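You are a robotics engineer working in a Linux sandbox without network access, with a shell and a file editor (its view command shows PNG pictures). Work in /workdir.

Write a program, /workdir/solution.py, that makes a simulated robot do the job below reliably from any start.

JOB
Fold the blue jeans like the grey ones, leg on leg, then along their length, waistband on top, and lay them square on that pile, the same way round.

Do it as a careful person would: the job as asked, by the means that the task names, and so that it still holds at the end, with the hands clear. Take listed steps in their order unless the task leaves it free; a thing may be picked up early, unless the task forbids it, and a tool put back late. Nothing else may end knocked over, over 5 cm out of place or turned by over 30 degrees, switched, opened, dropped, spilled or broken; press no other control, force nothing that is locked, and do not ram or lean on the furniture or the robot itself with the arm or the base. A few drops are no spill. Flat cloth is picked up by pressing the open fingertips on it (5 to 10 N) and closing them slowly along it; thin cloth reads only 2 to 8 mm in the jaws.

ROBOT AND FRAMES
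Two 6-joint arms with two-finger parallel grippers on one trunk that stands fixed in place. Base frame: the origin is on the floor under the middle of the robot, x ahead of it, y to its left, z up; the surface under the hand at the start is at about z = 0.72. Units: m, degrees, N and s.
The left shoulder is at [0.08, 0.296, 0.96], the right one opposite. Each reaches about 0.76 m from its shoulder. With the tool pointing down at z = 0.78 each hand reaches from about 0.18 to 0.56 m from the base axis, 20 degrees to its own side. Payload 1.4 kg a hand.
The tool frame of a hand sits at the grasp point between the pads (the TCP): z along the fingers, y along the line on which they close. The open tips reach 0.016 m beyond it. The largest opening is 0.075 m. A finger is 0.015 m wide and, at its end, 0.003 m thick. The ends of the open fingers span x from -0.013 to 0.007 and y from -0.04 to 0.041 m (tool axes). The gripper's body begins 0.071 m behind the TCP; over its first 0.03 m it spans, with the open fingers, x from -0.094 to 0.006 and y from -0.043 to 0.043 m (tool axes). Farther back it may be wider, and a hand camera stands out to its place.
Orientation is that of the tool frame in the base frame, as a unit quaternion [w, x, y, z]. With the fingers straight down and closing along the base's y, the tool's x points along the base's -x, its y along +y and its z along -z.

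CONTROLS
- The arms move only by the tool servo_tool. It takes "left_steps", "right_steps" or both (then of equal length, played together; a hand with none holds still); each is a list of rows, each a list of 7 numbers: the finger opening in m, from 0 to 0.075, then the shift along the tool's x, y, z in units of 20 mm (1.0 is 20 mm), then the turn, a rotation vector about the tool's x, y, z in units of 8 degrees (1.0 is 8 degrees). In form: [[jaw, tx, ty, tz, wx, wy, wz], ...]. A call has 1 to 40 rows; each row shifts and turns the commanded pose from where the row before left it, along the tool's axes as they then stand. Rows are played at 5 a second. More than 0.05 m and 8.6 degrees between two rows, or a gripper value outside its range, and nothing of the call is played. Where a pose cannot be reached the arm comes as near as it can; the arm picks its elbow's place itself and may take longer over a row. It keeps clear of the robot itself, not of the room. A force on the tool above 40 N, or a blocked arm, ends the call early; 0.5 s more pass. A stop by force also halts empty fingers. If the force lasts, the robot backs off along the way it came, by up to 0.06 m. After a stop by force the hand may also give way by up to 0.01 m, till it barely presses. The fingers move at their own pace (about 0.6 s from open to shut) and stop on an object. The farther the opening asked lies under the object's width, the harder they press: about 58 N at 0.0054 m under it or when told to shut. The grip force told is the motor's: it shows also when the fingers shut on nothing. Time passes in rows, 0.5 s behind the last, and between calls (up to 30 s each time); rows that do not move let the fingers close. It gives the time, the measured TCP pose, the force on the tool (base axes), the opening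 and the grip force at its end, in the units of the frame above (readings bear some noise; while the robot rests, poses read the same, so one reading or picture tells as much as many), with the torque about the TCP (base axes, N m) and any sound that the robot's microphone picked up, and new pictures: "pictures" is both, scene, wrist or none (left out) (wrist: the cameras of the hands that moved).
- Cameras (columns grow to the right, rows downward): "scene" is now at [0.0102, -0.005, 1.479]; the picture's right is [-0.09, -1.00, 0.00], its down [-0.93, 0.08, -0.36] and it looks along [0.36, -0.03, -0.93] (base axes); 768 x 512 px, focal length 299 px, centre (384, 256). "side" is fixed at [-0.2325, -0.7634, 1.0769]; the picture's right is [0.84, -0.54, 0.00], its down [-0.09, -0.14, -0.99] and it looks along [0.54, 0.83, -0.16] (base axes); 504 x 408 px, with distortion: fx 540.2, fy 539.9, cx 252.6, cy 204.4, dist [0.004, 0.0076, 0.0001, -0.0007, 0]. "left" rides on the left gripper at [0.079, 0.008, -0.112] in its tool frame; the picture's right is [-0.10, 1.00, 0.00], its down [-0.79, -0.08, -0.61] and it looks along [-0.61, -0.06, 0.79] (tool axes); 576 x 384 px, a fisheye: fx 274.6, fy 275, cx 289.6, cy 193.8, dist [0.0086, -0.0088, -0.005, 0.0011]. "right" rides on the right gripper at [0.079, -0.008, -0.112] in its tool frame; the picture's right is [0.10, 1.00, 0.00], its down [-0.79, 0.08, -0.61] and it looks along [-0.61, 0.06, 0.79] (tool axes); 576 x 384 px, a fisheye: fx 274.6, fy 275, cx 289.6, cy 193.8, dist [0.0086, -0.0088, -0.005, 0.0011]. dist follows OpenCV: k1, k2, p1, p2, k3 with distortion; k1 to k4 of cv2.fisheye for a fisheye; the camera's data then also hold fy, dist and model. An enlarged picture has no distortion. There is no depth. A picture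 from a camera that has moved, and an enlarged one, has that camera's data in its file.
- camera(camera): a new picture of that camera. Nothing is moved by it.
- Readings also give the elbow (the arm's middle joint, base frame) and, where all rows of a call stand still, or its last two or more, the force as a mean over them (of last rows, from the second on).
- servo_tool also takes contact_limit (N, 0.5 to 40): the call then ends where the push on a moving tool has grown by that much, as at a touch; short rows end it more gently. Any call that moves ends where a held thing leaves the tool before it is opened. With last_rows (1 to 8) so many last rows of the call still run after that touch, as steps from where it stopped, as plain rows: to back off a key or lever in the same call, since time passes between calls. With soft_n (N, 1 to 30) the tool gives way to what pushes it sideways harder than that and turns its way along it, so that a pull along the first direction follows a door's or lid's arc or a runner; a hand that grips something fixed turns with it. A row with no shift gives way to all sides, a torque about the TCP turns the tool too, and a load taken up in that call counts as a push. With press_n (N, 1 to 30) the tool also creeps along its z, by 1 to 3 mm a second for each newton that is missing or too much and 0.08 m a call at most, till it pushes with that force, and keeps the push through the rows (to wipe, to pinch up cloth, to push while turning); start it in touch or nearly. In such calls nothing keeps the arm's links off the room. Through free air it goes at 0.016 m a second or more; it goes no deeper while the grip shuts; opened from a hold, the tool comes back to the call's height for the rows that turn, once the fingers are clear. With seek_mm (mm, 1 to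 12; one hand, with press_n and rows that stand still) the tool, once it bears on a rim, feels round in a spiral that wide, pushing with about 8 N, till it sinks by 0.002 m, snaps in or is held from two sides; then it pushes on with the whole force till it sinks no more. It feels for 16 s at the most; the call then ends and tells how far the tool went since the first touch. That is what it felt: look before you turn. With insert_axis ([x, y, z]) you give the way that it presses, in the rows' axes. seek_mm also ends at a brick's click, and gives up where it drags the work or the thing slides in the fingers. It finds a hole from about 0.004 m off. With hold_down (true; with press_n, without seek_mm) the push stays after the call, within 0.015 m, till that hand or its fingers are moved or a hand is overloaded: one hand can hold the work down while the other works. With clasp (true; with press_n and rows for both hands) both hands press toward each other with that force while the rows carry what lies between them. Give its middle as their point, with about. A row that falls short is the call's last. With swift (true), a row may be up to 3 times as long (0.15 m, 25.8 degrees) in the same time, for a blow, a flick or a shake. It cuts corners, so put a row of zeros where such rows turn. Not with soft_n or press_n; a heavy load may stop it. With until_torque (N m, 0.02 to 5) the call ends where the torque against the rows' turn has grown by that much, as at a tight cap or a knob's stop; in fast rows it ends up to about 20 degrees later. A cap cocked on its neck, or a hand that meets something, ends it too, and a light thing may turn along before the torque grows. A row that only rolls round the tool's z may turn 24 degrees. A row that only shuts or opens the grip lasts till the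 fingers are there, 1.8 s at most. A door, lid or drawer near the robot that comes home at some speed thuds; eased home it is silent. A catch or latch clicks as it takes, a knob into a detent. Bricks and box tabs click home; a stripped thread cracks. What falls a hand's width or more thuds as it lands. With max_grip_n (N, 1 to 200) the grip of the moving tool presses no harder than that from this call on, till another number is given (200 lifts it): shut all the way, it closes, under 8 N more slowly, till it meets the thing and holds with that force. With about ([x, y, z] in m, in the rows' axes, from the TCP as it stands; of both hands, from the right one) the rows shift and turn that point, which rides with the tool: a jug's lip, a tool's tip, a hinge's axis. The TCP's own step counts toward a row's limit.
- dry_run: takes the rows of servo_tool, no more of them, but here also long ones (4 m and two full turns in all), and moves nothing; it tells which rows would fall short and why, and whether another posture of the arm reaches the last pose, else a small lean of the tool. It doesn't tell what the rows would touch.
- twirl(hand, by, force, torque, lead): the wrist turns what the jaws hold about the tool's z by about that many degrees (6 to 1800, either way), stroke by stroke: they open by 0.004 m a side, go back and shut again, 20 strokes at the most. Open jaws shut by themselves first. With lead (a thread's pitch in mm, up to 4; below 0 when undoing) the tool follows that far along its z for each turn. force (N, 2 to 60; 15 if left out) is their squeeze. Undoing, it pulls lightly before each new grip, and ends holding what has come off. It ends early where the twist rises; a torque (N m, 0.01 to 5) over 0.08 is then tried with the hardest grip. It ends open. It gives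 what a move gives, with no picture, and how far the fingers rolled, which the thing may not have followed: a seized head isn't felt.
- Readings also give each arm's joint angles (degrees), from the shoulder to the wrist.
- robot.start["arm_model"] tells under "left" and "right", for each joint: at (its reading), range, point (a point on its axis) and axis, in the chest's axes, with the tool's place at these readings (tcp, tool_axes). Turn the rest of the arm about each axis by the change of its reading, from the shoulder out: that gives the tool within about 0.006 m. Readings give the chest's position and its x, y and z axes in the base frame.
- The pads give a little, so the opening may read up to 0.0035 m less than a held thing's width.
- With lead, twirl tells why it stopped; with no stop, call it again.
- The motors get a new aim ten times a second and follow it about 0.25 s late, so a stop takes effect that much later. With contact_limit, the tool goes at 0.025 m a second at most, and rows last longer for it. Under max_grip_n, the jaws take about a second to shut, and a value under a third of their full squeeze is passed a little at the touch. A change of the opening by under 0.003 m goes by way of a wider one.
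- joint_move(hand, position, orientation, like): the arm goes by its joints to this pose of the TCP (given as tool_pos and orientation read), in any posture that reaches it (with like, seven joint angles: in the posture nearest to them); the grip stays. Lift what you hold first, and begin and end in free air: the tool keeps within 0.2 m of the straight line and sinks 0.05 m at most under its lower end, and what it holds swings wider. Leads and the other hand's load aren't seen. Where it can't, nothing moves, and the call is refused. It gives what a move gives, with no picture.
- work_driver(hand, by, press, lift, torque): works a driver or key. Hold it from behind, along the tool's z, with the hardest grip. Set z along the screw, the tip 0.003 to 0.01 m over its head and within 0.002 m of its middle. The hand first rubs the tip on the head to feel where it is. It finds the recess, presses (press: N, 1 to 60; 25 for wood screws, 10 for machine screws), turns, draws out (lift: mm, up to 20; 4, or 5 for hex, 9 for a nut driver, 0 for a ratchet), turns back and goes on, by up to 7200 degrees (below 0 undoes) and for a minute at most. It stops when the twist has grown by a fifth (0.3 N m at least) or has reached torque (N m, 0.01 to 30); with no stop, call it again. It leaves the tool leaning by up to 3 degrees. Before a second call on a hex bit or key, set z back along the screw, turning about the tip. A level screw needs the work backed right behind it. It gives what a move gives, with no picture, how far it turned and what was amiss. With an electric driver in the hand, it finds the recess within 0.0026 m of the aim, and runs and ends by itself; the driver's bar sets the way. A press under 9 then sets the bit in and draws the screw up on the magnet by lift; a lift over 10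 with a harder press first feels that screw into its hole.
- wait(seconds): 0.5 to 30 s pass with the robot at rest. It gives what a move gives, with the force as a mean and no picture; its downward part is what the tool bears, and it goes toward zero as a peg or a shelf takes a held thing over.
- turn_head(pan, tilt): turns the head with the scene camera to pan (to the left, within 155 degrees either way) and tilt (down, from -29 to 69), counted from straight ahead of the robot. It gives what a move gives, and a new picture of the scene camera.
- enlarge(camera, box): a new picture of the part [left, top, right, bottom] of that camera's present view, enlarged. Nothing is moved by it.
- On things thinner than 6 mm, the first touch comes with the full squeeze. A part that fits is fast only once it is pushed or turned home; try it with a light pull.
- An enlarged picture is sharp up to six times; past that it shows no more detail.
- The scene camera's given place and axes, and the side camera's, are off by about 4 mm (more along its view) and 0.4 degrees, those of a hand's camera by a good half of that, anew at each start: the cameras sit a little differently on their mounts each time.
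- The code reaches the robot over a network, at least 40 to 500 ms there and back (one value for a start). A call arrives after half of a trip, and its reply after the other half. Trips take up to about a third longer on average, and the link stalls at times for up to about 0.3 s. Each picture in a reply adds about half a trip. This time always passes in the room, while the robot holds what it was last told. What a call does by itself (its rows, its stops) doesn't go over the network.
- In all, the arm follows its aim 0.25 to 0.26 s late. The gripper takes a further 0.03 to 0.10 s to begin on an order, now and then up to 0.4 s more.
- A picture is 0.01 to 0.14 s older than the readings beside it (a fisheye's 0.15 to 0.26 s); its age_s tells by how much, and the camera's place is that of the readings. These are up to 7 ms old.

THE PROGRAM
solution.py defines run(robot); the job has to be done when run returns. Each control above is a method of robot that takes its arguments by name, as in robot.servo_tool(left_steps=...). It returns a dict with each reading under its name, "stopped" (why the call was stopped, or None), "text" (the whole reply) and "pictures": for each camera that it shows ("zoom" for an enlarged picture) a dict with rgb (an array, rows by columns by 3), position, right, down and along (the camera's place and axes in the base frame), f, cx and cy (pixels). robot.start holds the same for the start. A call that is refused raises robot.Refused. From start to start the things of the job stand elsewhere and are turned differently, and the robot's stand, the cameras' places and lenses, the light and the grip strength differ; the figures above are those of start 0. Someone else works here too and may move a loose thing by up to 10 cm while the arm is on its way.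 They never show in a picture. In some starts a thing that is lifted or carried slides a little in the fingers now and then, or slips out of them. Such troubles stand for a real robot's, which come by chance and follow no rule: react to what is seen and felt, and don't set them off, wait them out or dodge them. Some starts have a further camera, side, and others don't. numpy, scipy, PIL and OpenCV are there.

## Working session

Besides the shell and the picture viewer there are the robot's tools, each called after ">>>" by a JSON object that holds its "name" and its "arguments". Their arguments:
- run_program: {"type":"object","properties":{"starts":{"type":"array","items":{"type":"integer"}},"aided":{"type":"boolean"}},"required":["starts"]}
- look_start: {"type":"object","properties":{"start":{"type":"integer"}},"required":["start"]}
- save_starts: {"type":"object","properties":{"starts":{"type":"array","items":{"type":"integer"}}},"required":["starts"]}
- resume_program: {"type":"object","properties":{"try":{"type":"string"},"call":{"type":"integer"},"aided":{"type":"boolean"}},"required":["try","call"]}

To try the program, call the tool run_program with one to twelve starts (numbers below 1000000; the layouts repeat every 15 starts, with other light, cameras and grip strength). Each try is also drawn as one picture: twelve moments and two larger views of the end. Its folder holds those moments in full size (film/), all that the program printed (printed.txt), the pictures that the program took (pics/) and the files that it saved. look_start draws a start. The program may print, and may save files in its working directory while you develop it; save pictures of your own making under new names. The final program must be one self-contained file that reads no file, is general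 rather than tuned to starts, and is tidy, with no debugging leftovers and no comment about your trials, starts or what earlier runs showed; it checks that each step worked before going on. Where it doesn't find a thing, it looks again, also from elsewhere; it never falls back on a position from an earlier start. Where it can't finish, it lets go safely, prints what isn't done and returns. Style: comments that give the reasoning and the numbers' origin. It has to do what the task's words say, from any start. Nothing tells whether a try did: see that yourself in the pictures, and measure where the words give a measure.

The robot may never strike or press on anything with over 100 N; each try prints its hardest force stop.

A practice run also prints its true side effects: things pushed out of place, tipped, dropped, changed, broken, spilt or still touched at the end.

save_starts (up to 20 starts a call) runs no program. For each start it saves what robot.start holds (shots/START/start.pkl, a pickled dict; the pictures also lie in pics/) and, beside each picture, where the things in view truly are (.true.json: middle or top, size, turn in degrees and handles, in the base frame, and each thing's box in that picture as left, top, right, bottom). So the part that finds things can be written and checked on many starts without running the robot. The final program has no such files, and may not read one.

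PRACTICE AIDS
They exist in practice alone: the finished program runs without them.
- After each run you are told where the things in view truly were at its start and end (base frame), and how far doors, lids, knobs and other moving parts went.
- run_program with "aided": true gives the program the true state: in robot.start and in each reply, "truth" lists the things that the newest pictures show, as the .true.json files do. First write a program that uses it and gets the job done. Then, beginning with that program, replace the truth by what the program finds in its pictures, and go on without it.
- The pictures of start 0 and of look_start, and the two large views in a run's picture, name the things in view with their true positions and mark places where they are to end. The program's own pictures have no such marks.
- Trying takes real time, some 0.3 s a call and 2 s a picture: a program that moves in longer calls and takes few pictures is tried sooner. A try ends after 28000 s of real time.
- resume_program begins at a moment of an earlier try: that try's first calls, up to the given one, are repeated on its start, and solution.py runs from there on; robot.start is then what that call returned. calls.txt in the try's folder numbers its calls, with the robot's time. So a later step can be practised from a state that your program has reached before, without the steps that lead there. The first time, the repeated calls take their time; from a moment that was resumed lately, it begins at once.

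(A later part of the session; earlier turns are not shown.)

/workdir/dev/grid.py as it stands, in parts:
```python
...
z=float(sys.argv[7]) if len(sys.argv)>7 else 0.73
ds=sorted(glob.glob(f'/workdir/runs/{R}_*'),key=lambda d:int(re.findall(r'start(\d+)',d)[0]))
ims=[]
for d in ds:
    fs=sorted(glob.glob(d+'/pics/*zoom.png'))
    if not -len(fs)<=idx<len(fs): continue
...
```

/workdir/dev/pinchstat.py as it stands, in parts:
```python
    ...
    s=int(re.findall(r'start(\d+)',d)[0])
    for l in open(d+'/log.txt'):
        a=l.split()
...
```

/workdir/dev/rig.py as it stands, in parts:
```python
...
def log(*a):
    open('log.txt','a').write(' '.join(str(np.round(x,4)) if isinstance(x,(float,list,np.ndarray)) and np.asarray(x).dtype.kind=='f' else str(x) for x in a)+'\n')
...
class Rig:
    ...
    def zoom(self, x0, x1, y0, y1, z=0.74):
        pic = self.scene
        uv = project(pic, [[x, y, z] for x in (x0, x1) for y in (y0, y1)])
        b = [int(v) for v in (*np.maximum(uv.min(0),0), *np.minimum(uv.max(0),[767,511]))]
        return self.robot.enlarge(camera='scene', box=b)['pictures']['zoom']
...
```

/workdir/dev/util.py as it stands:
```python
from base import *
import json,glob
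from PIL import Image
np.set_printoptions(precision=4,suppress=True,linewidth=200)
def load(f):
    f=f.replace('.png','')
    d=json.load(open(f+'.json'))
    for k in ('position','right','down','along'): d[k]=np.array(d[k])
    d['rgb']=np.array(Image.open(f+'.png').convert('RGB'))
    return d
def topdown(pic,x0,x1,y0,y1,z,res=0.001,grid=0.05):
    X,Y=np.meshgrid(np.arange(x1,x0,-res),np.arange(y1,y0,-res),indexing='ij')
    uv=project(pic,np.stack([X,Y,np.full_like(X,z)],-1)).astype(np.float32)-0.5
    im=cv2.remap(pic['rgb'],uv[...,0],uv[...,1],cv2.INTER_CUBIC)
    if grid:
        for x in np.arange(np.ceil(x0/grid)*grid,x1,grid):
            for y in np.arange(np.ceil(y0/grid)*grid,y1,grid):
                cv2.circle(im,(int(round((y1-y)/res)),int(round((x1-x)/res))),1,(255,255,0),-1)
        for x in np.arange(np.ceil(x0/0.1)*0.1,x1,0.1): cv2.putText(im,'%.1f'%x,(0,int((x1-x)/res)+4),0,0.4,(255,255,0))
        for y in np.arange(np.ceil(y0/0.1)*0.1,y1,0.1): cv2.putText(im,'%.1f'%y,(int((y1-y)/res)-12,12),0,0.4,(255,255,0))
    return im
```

>>> {"name": "run_program", "arguments": {"starts": [0,1,2,3,5,7,8,9,10,11,13,14], "aided": true}}

```text
start 0: the program ran to its end; ended at 144 s after 58 calls; force stops 0; side effects: none; picture: runs/027_start0/film.png
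truly, at the start (base frame, m): blue jeans middle [0.417, 0.023, 0.724]
truly, at the end (base frame, m): blue jeans middle [0.345, -0.527, 0.787]; folded grey jeans middle [0.358, -0.507, 0.76], turned -88.0 degrees; folded grey jeans middle [0.366, -0.505, 0.733], turned -91.0 degrees; gold baseball topper middle [0.191, -0.952, 0.763], turned 45.0 degrees

start 1: the program ran to its end; ended at 205 s after 79 calls; force stops 1, the hardest at 40 N; side effects: none; picture: runs/027_start1/film.png
truly, at the start (base frame, m): blue jeans middle [0.417, 0.023, 0.724]
truly, at the end (base frame, m): blue jeans middle [0.354, -0.509, 0.79]; folded grey jeans middle [0.349, -0.503, 0.76], turned -76.0 degrees; folded grey jeans middle [0.357, -0.5, 0.733], turned -79.0 degrees; gold baseball topper middle [0.191, -0.952, 0.763], turned 45.0 degrees

start 2: the program ran to its end; ended at 194 s after 70 calls; force stops 0; side effects: none; picture: runs/027_start2/film.png
truly, at the start (base frame, m): blue jeans middle [0.452, -0.154, 0.724]
truly, at the end (base frame, m): blue jeans middle [0.411, -0.67, 0.786]; folded grey jeans middle [0.398, -0.686, 0.76], turned -96.0 degrees; folded grey jeans middle [0.406, -0.686, 0.733], turned -98.0 degrees

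start 3: the program ran to its end; ended at 148 s after 59 calls; force stops 0; side effects: none; picture: runs/027_start3/film.png
truly, at the start (base frame, m): blue jeans middle [0.487, 0.023, 0.724]
truly, at the end (base frame, m): blue jeans middle [0.383, -0.537, 0.786]; folded grey jeans middle [0.409, -0.523, 0.76], turned -92.0 degrees; folded grey jeans middle [0.416, -0.522, 0.733], turned -95.0 degrees

start 5: the program ran to its end; ended at 196 s after 81 calls; force stops 0; side effects: none; picture: runs/027_start5/film.png
truly, at the start (base frame, m): blue jeans middle [0.417, -0.048, 0.724]
truly, at the end (base frame, m): blue jeans middle [0.365, -0.557, 0.788]; folded grey jeans middle [0.376, -0.575, 0.76], turned -112.0 degrees; folded grey jeans middle [0.383, -0.576, 0.733], turned -115.0 degrees

start 7: the program ran to its end; ended at 216 s after 79 calls; force stops 0; side effects: none; picture: runs/027_start7/film.png
truly, at the start (base frame, m): blue jeans middle [0.417, -0.048, 0.724]
truly, at the end (base frame, m): blue jeans middle [0.356, -0.593, 0.788]; folded grey jeans middle [0.364, -0.581, 0.76], turned -100.0 degrees; folded grey jeans middle [0.372, -0.581, 0.733], turned -103.0 degrees

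start 8: the program ran to its end; ended at 198 s after 73 calls; force stops 0; side effects: none; picture: runs/027_start8/film.png
truly, at the start (base frame, m): blue jeans middle [0.523, 0.059, 0.724]; folded grey jeans middle [0.506, -0.446, 0.76], turned -105.0 degrees
truly, at the end (base frame, m): blue jeans middle [0.499, -0.45, 0.79]; gold baseball topper middle [0.297, -0.917, 0.763], turned 45.0 degrees

start 9: the program ran to its end; ended at 244 s after 96 calls; force stops 0; side effects: none; picture: runs/027_start9/film.png
truly, at the start (base frame, m): blue jeans middle [0.452, -0.012, 0.724]
truly, at the end (base frame, m): blue jeans middle [0.384, -0.54, 0.793]; folded grey jeans middle [0.381, -0.554, 0.76], turned -91.0 degrees; folded grey jeans middle [0.389, -0.553, 0.733], turned -94.0 degrees

start 10: the program ran to its end; ended at 184 s after 71 calls; force stops 0; side effects: none; picture: runs/027_start10/film.png
truly, at the start (base frame, m): blue jeans middle [0.417, 0.023, 0.724]
truly, at the end (base frame, m): blue jeans middle [0.413, -0.513, 0.789]; folded grey jeans middle [0.405, -0.506, 0.76], turned -108.0 degrees; folded grey jeans middle [0.413, -0.507, 0.733], turned -111.0 degrees; gold baseball topper middle [0.191, -0.952, 0.763], turned 45.0 degrees

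start 11: the program ran to its end; ended at 156 s after 67 calls; force stops 0; side effects: none; picture: runs/027_start11/film.png
truly, at the start (base frame, m): blue jeans middle [0.487, 0.023, 0.724]
truly, at the end (base frame, m): blue jeans middle [0.434, -0.445, 0.787]; folded grey jeans middle [0.466, -0.465, 0.76], turned -111.0 degrees

start 13: the program ran to its end; ended at 171 s after 65 calls; force stops 0; side effects: none; picture: runs/027_start13/film.png
truly, at the start (base frame, m): blue jeans middle [0.417, 0.023, 0.724]; folded grey jeans middle [0.382, -0.49, 0.76], turned -81.0 degrees; folded grey jeans middle [0.39, -0.488, 0.733], turned -83.0 degrees
truly, at the end (base frame, m): blue jeans middle [0.394, -0.47, 0.792]; folded grey jeans middle [0.382, -0.49, 0.76], turned -81.0 degrees; folded grey jeans middle [0.39, -0.488, 0.733], turned -83.0 degrees

start 14: the program ran to its end; ended at 166 s after 56 calls; force stops 0; side effects: none; picture: runs/027_start14/film.png
truly, at the start (base frame, m): blue jeans middle [0.452, -0.083, 0.724]
truly, at the end (base frame, m): blue jeans middle [0.407, -0.64, 0.792]; folded grey jeans middle [0.394, -0.619, 0.76], turned -93.0 degrees; folded grey jeans middle [0.402, -0.618, 0.733], turned -95.0 degrees
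```

```bash
cd /workdir/dev; python3 seq.py 027 0.003 0
```

```text
['027_start0', '027_start1', '027_start2', '027_start3', '027_start5', '027_start7', '027_start8', '027_start9', '027_start10', '027_start11', '027_start13', '027_start14']
```

View /workdir/pics/m.png

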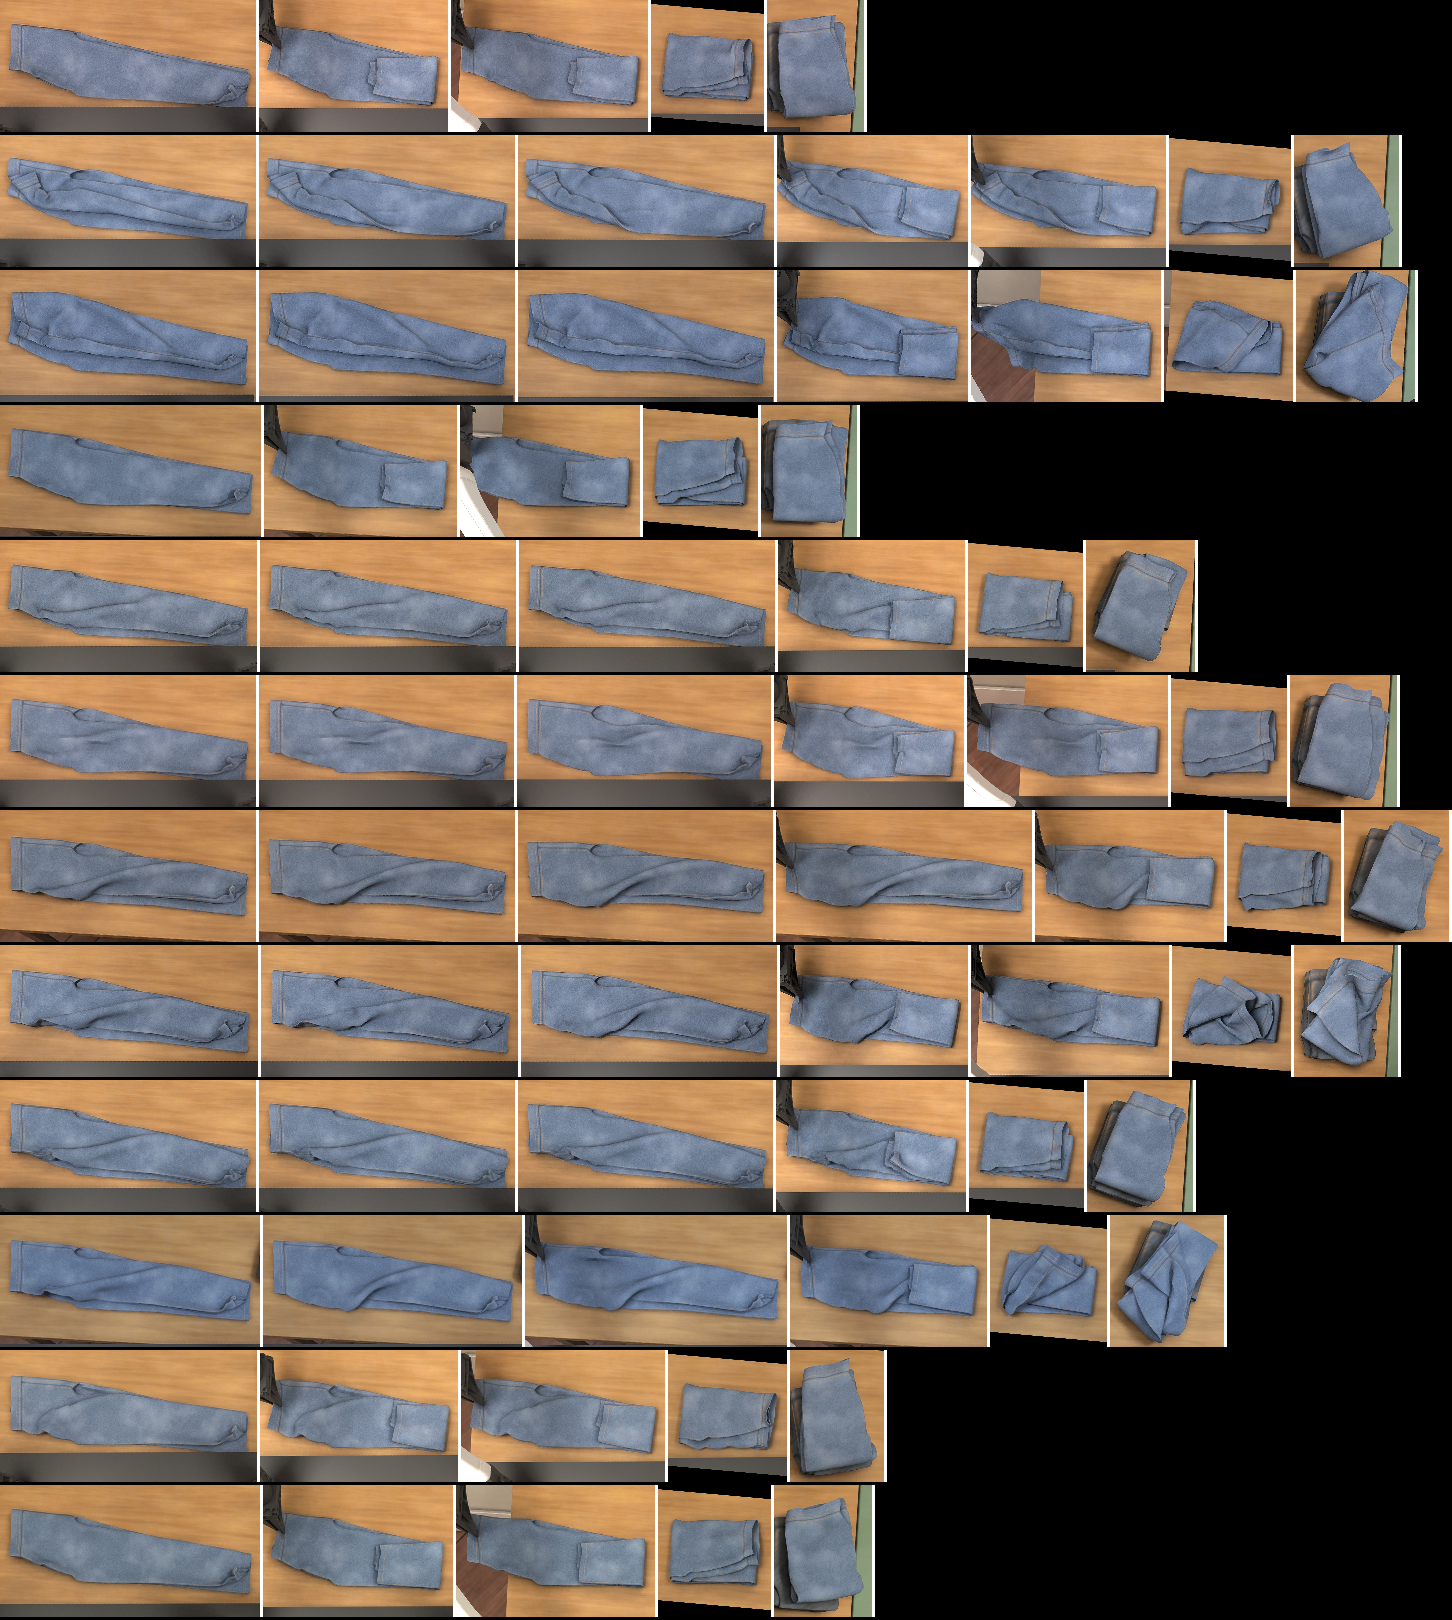

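```bash
cd /workdir/dev; cat > fin.py <<'E'
# fin.py run : the last zoom of each start at pile height, with the true pile outline
from util import *
import sys,re
T={0:(.358,-.507,-88),1:(.349,-.503,-76),2:(.398,-.686,-96),3:(.408,-.523,-92),4:(.423,-.393,-100),5:(.375,-.574,-112),6:(.413,-.549,-87),7:(.364,-.58,-100),8:(.506,-.446,-105),9:(.381,-.554,-91),10:(.405,-.505,-108),11:(.466,-.465,-111),12:(.393,-.493,-94),13:(.382,-.49,-81),14:(.394,-.619,-93)}
ims=[]; res=0.0011
for d in sorted(glob.glob(f'/workdir/runs/{sys.argv[1]}_*'),key=lambda d:int(re.findall(r'start(\d+)',d)[0])):
    k=int(re.findall(r'start(\d+)',d)[0]); p=load(sorted(glob.glob(d+'/pics/*zoom.png'))[-1])
    l=[l for l in open(d+'/log.txt') if l.startswith('pile')][-1]; v=[float(x) for x in re.findall(r'-?\d+\.\d*',l)]; c=v[:2]; h=np.radians(v[3])
    a=topdown(p,c[0]-0.2,c[0]+0.2,c[1]-0.19,c[1]+0.19,0.795,res,grid=0)[:362,:344]
    a=np.clip(a*(115/np.median(a[a>0])),0,255).astype(np.uint8)
    D=np.array([np.cos(h),np.sin(h)]); N=np.array([-D[1],D[0]])
    for u,w in ((1,1),(1,-1),(-1,-1),(-1,1)):
        q=u*0.132*D+w*0.1*N; cv2.circle(a,(int((0.19-q[1])/res),int((0.2-q[0])/res)),3,(255,255,0),-1)
    cv2.putText(a,str(k),(4,22),0,0.7,(255,255,255),2); ims.append(np.pad(a,((0,2),(0,2),(0,0))))
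while len(ims)%4: ims.append(ims[0]*0)
Image.fromarray(np.vstack([np.hstack(ims[i:i+4]) for i in range(0,len(ims),4)])).save('/workdir/pics/m.png')
E
python3 grid.py 027 0 3 0.0016; cp ../pics/m.png ../pics/m1.png; python3 grid.py 027 -2 4 0.0011 0.15 0.19 0.74; cp ../pics/m.png ../pics/m2.png; python3 fin.py 027; cd ../runs; for k in 0 1 2 3 5 7 8 9 10 11 13 14; do echo "== $k"; grep '^  w \|MISS\|^  off\|TEXT\|^waist\|^carry\|^over\|^laid\|short' 027_start$k/log.txt | sed 's/near far.* t //;s/ F \[[^]]*\]//' | cut -c1-125; done
```

```text
== 0
  w ['left', 'right'] [0.0084 0.0038] [8.1 9.7] [0.0033 0.0038] [58.4 58.2]
  off [0.0021 0.0116 0.    ] [-0.0016 -0.0007 -0.    ]
  w ['left'] [0.0062] [4.2] [0.0062] [14.3]
  w ['right'] [0.0048] [7.7] [0.0046] [58.1]
waist  t=87.8 L [0.344 0.003 0.75 ] err [-2.  8.  5.] [ 1.  1. -0.] w 0.0063 
carry 0.265 0.048 0.191 -92.7
  0.3171 short 12.1921 flip 180
  w ['right'] [0.0145] [12.4] [0.0139] [53.7]
over   t=131.1 R [ 0.196 -0.513  1.021] err [-5.  2. -3.] [0. 1. 1.] w 0.0128 
laid   t=136.4 R [ 0.424 -0.513  0.795] err [-25.   2.   9.] [1. 5. 1.] w 0.0134 
== 1
  w ['left', 'right'] [0.0015 0.0077] [6.4 9.8] [0.     0.0044] [39.1  8.2]
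  MISS ['left']
  w ['left'] [0.0044] [8.6] [0.0042] [51.3]
  off [-0.0049  0.0059 -0.    ] [0.0026 0.0066 0.    ]
  w ['left'] [0.0085] [4.6] [0.0084] [51.]
  w ['right'] [0.0055] [5.7] [0.0055] [12.6]
waist  t=144.7 L [ 0.32  -0.034  0.755] err [ 0.  7. 10.] [ 1. -0. -1.] w 0.0084 
carry 0.297 0.0487 0.198 -88.9
  0.3036 short 22.7214 flip 180
   TEXT ['stopped in row 3 (right hand): the force on the tool passed its limit at 40 N (the readings are from after the stop
  w ['right'] [0.064] [4.] [0.0141] [48.7]
over   t=191.9 R [ 0.208 -0.549  1.04 ] err [ -9.  -2. -13.] [-5.  3. -3.] w 0.0129 
laid   t=197.9 R [ 0.432 -0.485  0.798] err [-11.   4.  12.] [1. 2. 1.] w 0.013 
== 2
  w ['left', 'right'] [0.0028 0.0065] [7.3 9.8] [0.0028 0.0028] [ 5.5 57.5]
  off [-0.0008 -0.0083  0.    ] [0.0134 0.0013 0.    ]
  w ['left'] [0.0108] [6.4] [0.0107] [53.5]
  w ['right'] [0.0046] [1.8] [0.0046] [40.7]
waist  t=133.3 L [0.433 0.018 0.743] err [-2.  7. -2.] [1. 0. 0.] w 0.0108 
carry 0.321 0.0578 0.216 -92.1
  0.4188 short 22.1146 flip 180
  w ['right'] [0.01] [11.2] [0.0092] [52.4]
over   t=179.6 R [ 0.205 -0.679  1.073] err [ -9.   0. -15.] [-2.  2. -3.] w 0.0089 
laid   t=186.1 R [ 0.507 -0.712  0.804] err [-8. -3. 18.] [ 1.  0. -1.] w 0.0091 
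== 3
  w ['left', 'right'] [0.005  0.0049] [ 7.6 10.5] [0.0029 0.0048] [60.   7.7]
  off [-0.0084  0.0093  0.    ] [-0.001   0.0021  0.    ]
  w ['left'] [0.0064] [2.9] [0.0063] [10.9]
  w ['right'] [0.0062] [9.] [0.0046] [59.6]
waist  t=94.8 L [0.471 0.155 0.747] err [-1.  5.  2.] [1. 0. 0.] w 0.0065 
carry 0.273 0.0521 0.202 -89.3
  0.4421 short 14.63 flip 0
  w ['right'] [0.0139] [8.9] [0.014] [51.6]
over   t=133.7 R [ 0.244 -0.521  1.025] err [-8.  6. -8.] [ 2.  2. -2.] w 0.0135 
laid   t=139.1 R [ 0.47  -0.525  0.799] err [-37.   2.  13.] [ 0.  7. -3.] w 0.0138 
== 5
  w ['left', 'right'] [0.007  0.0021] [9.3 8.7] [0.0062 0.0021] [ 7.  50.9]
  MISS ['right']
  w ['right'] [0.0067] [8.1] [0.0039] [50.7]
  off [ 0.0135 -0.0044  0.    ] [ 0.01    0.0039 -0.    ]
  w ['left'] [0.0076] [7.7] [0.0063] [7.]
  w ['right'] [0.0074] [8.4] [0.0019] [50.5]
  MISS ['right']
  w ['right'] [0.007] [10.5] [0.0023] [51.]
  MISS ['right']
  w ['right'] [0.0066] [8.9] [0.0027] [51.1]
waist  t=152.1 L [ 0.299 -0.151  0.755] err [-1. 11. 10.] [2. 0. 0.] w 0.0043 
carry 0.272 0.0479 0.187 -94.7
  0.3014 short 0.0 flip 0
  w ['right'] [0.0176] [18.3] [0.017] [49.4]
over   t=182.6 R [ 0.219 -0.5    1.025] err [-4.  7. -8.] [ 2.  1. -1.] w 0.0159 
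laid   t=187.8 R [ 0.434 -0.592  0.8  ] err [-26.  12.  14.] [ 2.  5. -2.] w 0.0163 
== 7
  w ['left', 'right'] [0.0027 0.0065] [5.7 7.5] [0.0026 0.0034] [ 5.7 51.6]
  MISS ['left']
  w ['left'] [0.0062] [7.6] [0.0038] [52.]
  off [-0.0117  0.0115 -0.    ] [-0.0005  0.0044  0.    ]
  w ['left'] [0.0059] [9.3] [0.0052] [52.2]
  w ['right'] [0.004] [8.4] [0.004] [52.]
waist  t=157.6 L [0.373 0.057 0.749] err [-5.  8.  4.] [ 2.  1. -0.] w 0.0052 
carry 0.28 0.0515 0.207 -86.7
  0.3584 short 12.7451 flip 0
  w ['right'] [0.0118] [11.3] [0.0119] [49.9]
over   t=200.3 R [ 0.202 -0.55   1.034] err [-6.  8. -7.] [ 2.  1. -2.] w 0.011 
laid   t=206.2 R [ 0.441 -0.603  0.792] err [-24.   6.   6.] [ 1.  5. -2.] w 0.0114 
== 8
  w ['left', 'right'] [0.0037 0.009 ] [10.3  5.9] [0.0037 0.0089] [53.4 14. ]
  off [-0.0006  0.0183  0.    ] [ 0.012  -0.0011 -0.    ]
  w ['left'] [0.0074] [4.7] [0.0061] [5.8]
  w ['right'] [0.006] [6.5] [0.0058] [6.4]
waist  t=149.2 L [ 0.406 -0.025  0.752] err [1. 9. 7.] [ 1. -0. -0.] w 0.0045 
carry 0.278 0.0468 0.205 -85.2
  0.4101 short 0.0 flip 0
  w ['right'] [0.0137] [11.1] [0.0133] [49.4]
over   t=183.2 R [ 0.381 -0.413  1.026] err [-4.  1. -7.] [ 1.  2. -1.] w 0.0126 
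laid   t=188.5 R [ 0.573 -0.471  0.796] err [-19.   3.  10.] [ 1.  4. -1.] w 0.0127 
== 9
  w ['left', 'right'] [0.0063 0.0018] [ 7.2 10.1] [0.0022 0.0018] [53.2 52.9]
  MISS ['left', 'right']
  w ['left', 'right'] [0.0058 0.002 ] [8.6 9.6] [0.0054 0.002 ] [ 7.7 53.1]
  MISS ['right']
  w ['right'] [0.0063] [12.2] [0.0033] [52.9]
  off [-0.0154 -0.0011 -0.    ] [0.0081 0.013  0.    ]
  w ['left'] [0.012] [5.3] [0.0116] [52.1]
  w ['right'] [0.0053] [5.] [0.002] [53.5]
  MISS ['right']
  w ['right'] [0.0056] [6.8] [0.0036] [53.5]
waist  t=191.2 L [ 0.356 -0.033  0.748] err [1. 3. 3.] [ 1. -1.  0.] w 0.0115 
carry 0.293 0.0477 0.206 -87.4
  0.3678 short 20.9985 flip 0
  w ['right'] [0.0104] [11.4] [0.0103] [50.5]
over   t=228.9 R [ 0.25  -0.545  1.046] err [-8.  4. -7.] [ 1.  1. -1.] w 0.01 
laid   t=234.4 R [ 0.481 -0.551  0.793] err [-9. -2.  7.] [-0.  1. -1.] w 0.01 
== 10
  w ['left', 'right'] [0.0029 0.0043] [9.  9.5] [0.0027 0.0042] [ 6.2 56.8]
  MISS ['left']
  w ['left'] [0.0042] [10.1] [0.004] [57.]
  off [-0.0106 -0.0176  0.    ] [-0.0112  0.005  -0.    ]
  w ['left'] [0.0053] [3.9] [0.0053] [57.]
  w ['right'] [0.0046] [7.8] [0.0045] [13.7]
waist  t=135.2 L [ 0.317 -0.091  0.754] err [-1.  9.  9.] [1. 0. 0.] w 0.0053 
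carry 0.269 0.0471 0.187 -95.6
  0.3098 short 0.0 flip 0
  w ['right'] [0.0141] [16.2] [0.0141] [47.9]
over   t=170.9 R [ 0.296 -0.468  1.022] err [-6.  4. -6.] [ 2.  2. -1.] w 0.0137 
laid   t=175.6 R [ 0.489 -0.538  0.797] err [-11.   5.  11.] [ 1.  2. -2.] w 0.0138 
== 11
  w ['left', 'right'] [0.0068 0.0049] [7.9 6.5] [0.0066 0.0049] [15.5  7.8]
  off [-0.0134 -0.0192 -0.    ] [-0.0049 -0.0079 -0.    ]
  w ['left'] [0.0116] [4.] [0.0115] [56.2]
  w ['right'] [0.0074] [7.5] [0.0068] [20.9]
waist  t=105.6 L [ 0.399 -0.057  0.741] err [-6.  6. -4.] [2. 1. 0.] w 0.0113 
carry 0.279 0.0481 0.2 -92.6
  0.3809 short 0.0 flip 0
  w ['right'] [0.0097] [8.2] [0.0094] [55.4]
over   t=142.4 R [ 0.311 -0.397  1.034] err [-9.  3. -4.] [ 1.  2. -1.] w 0.0089 
laid   t=147.7 R [ 0.532 -0.49   0.79 ] err [-27.   8.   4.] [ 2.  6. -1.] w 0.009 
== 13
  w ['left', 'right'] [0.0018 0.0064] [ 6.6 10. ] [0.0018 0.0056] [52.3  5.9]
  MISS ['left']
  w ['left'] [0.0063] [6.7] [0.0058] [5.2]
  off [-0.0099 -0.0065 -0.    ] [ 0.0047 -0.0091  0.    ]
  w ['left'] [0.0103] [5.7] [0.0091] [44.4]
  w ['right'] [0.0058] [5.7] [0.0056] [7.4]
waist  t=110.8 L [0.304 0.002 0.746] err [-5. 11.  1.] [ 2.  1. -0.] w 0.0087 
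carry 0.291 0.0485 0.2 -88.5
  0.3165 short 20.1459 flip 180
  w ['right'] [0.0141] [17.2] [0.014] [46.9]
over   t=157.4 R [ 0.253 -0.504  1.04 ] err [ -7.  -1. -10.] [0. 2. 1.] w 0.0119 
laid   t=163.1 R [ 0.474 -0.459  0.802] err [-12.   7.  16.] [2. 2. 1.] w 0.0121 
== 14
  w ['left', 'right'] [0.0048 0.0047] [6.1 8.5] [0.0031 0.0046] [54.1 10.4]
  off [-0.0194 -0.0072 -0.    ] [-0.01    0.0036 -0.    ]
  w ['left'] [0.0059] [10.8] [0.0052] [54.]
  w ['right'] [0.0063] [3.2] [0.0061] [11.1]
waist  t=106.4 L [0.437 0.032 0.753] err [1. 4. 8.] [ 1. -1.  0.] w 0.0054 
carry 0.267 0.0496 0.194 -90.6
  0.4093 short 17.4321 flip 180
  w ['right'] [0.0141] [8.7] [0.0142] [52.5]
over   t=151.3 R [ 0.283 -0.614  1.015] err [ -6.   3. -11.] [1. 2. 0.] w 0.0122 
laid   t=156.5 R [ 0.484 -0.624  0.798] err [-14.   3.  12.] [0. 2. 0.] w 0.0124 
```

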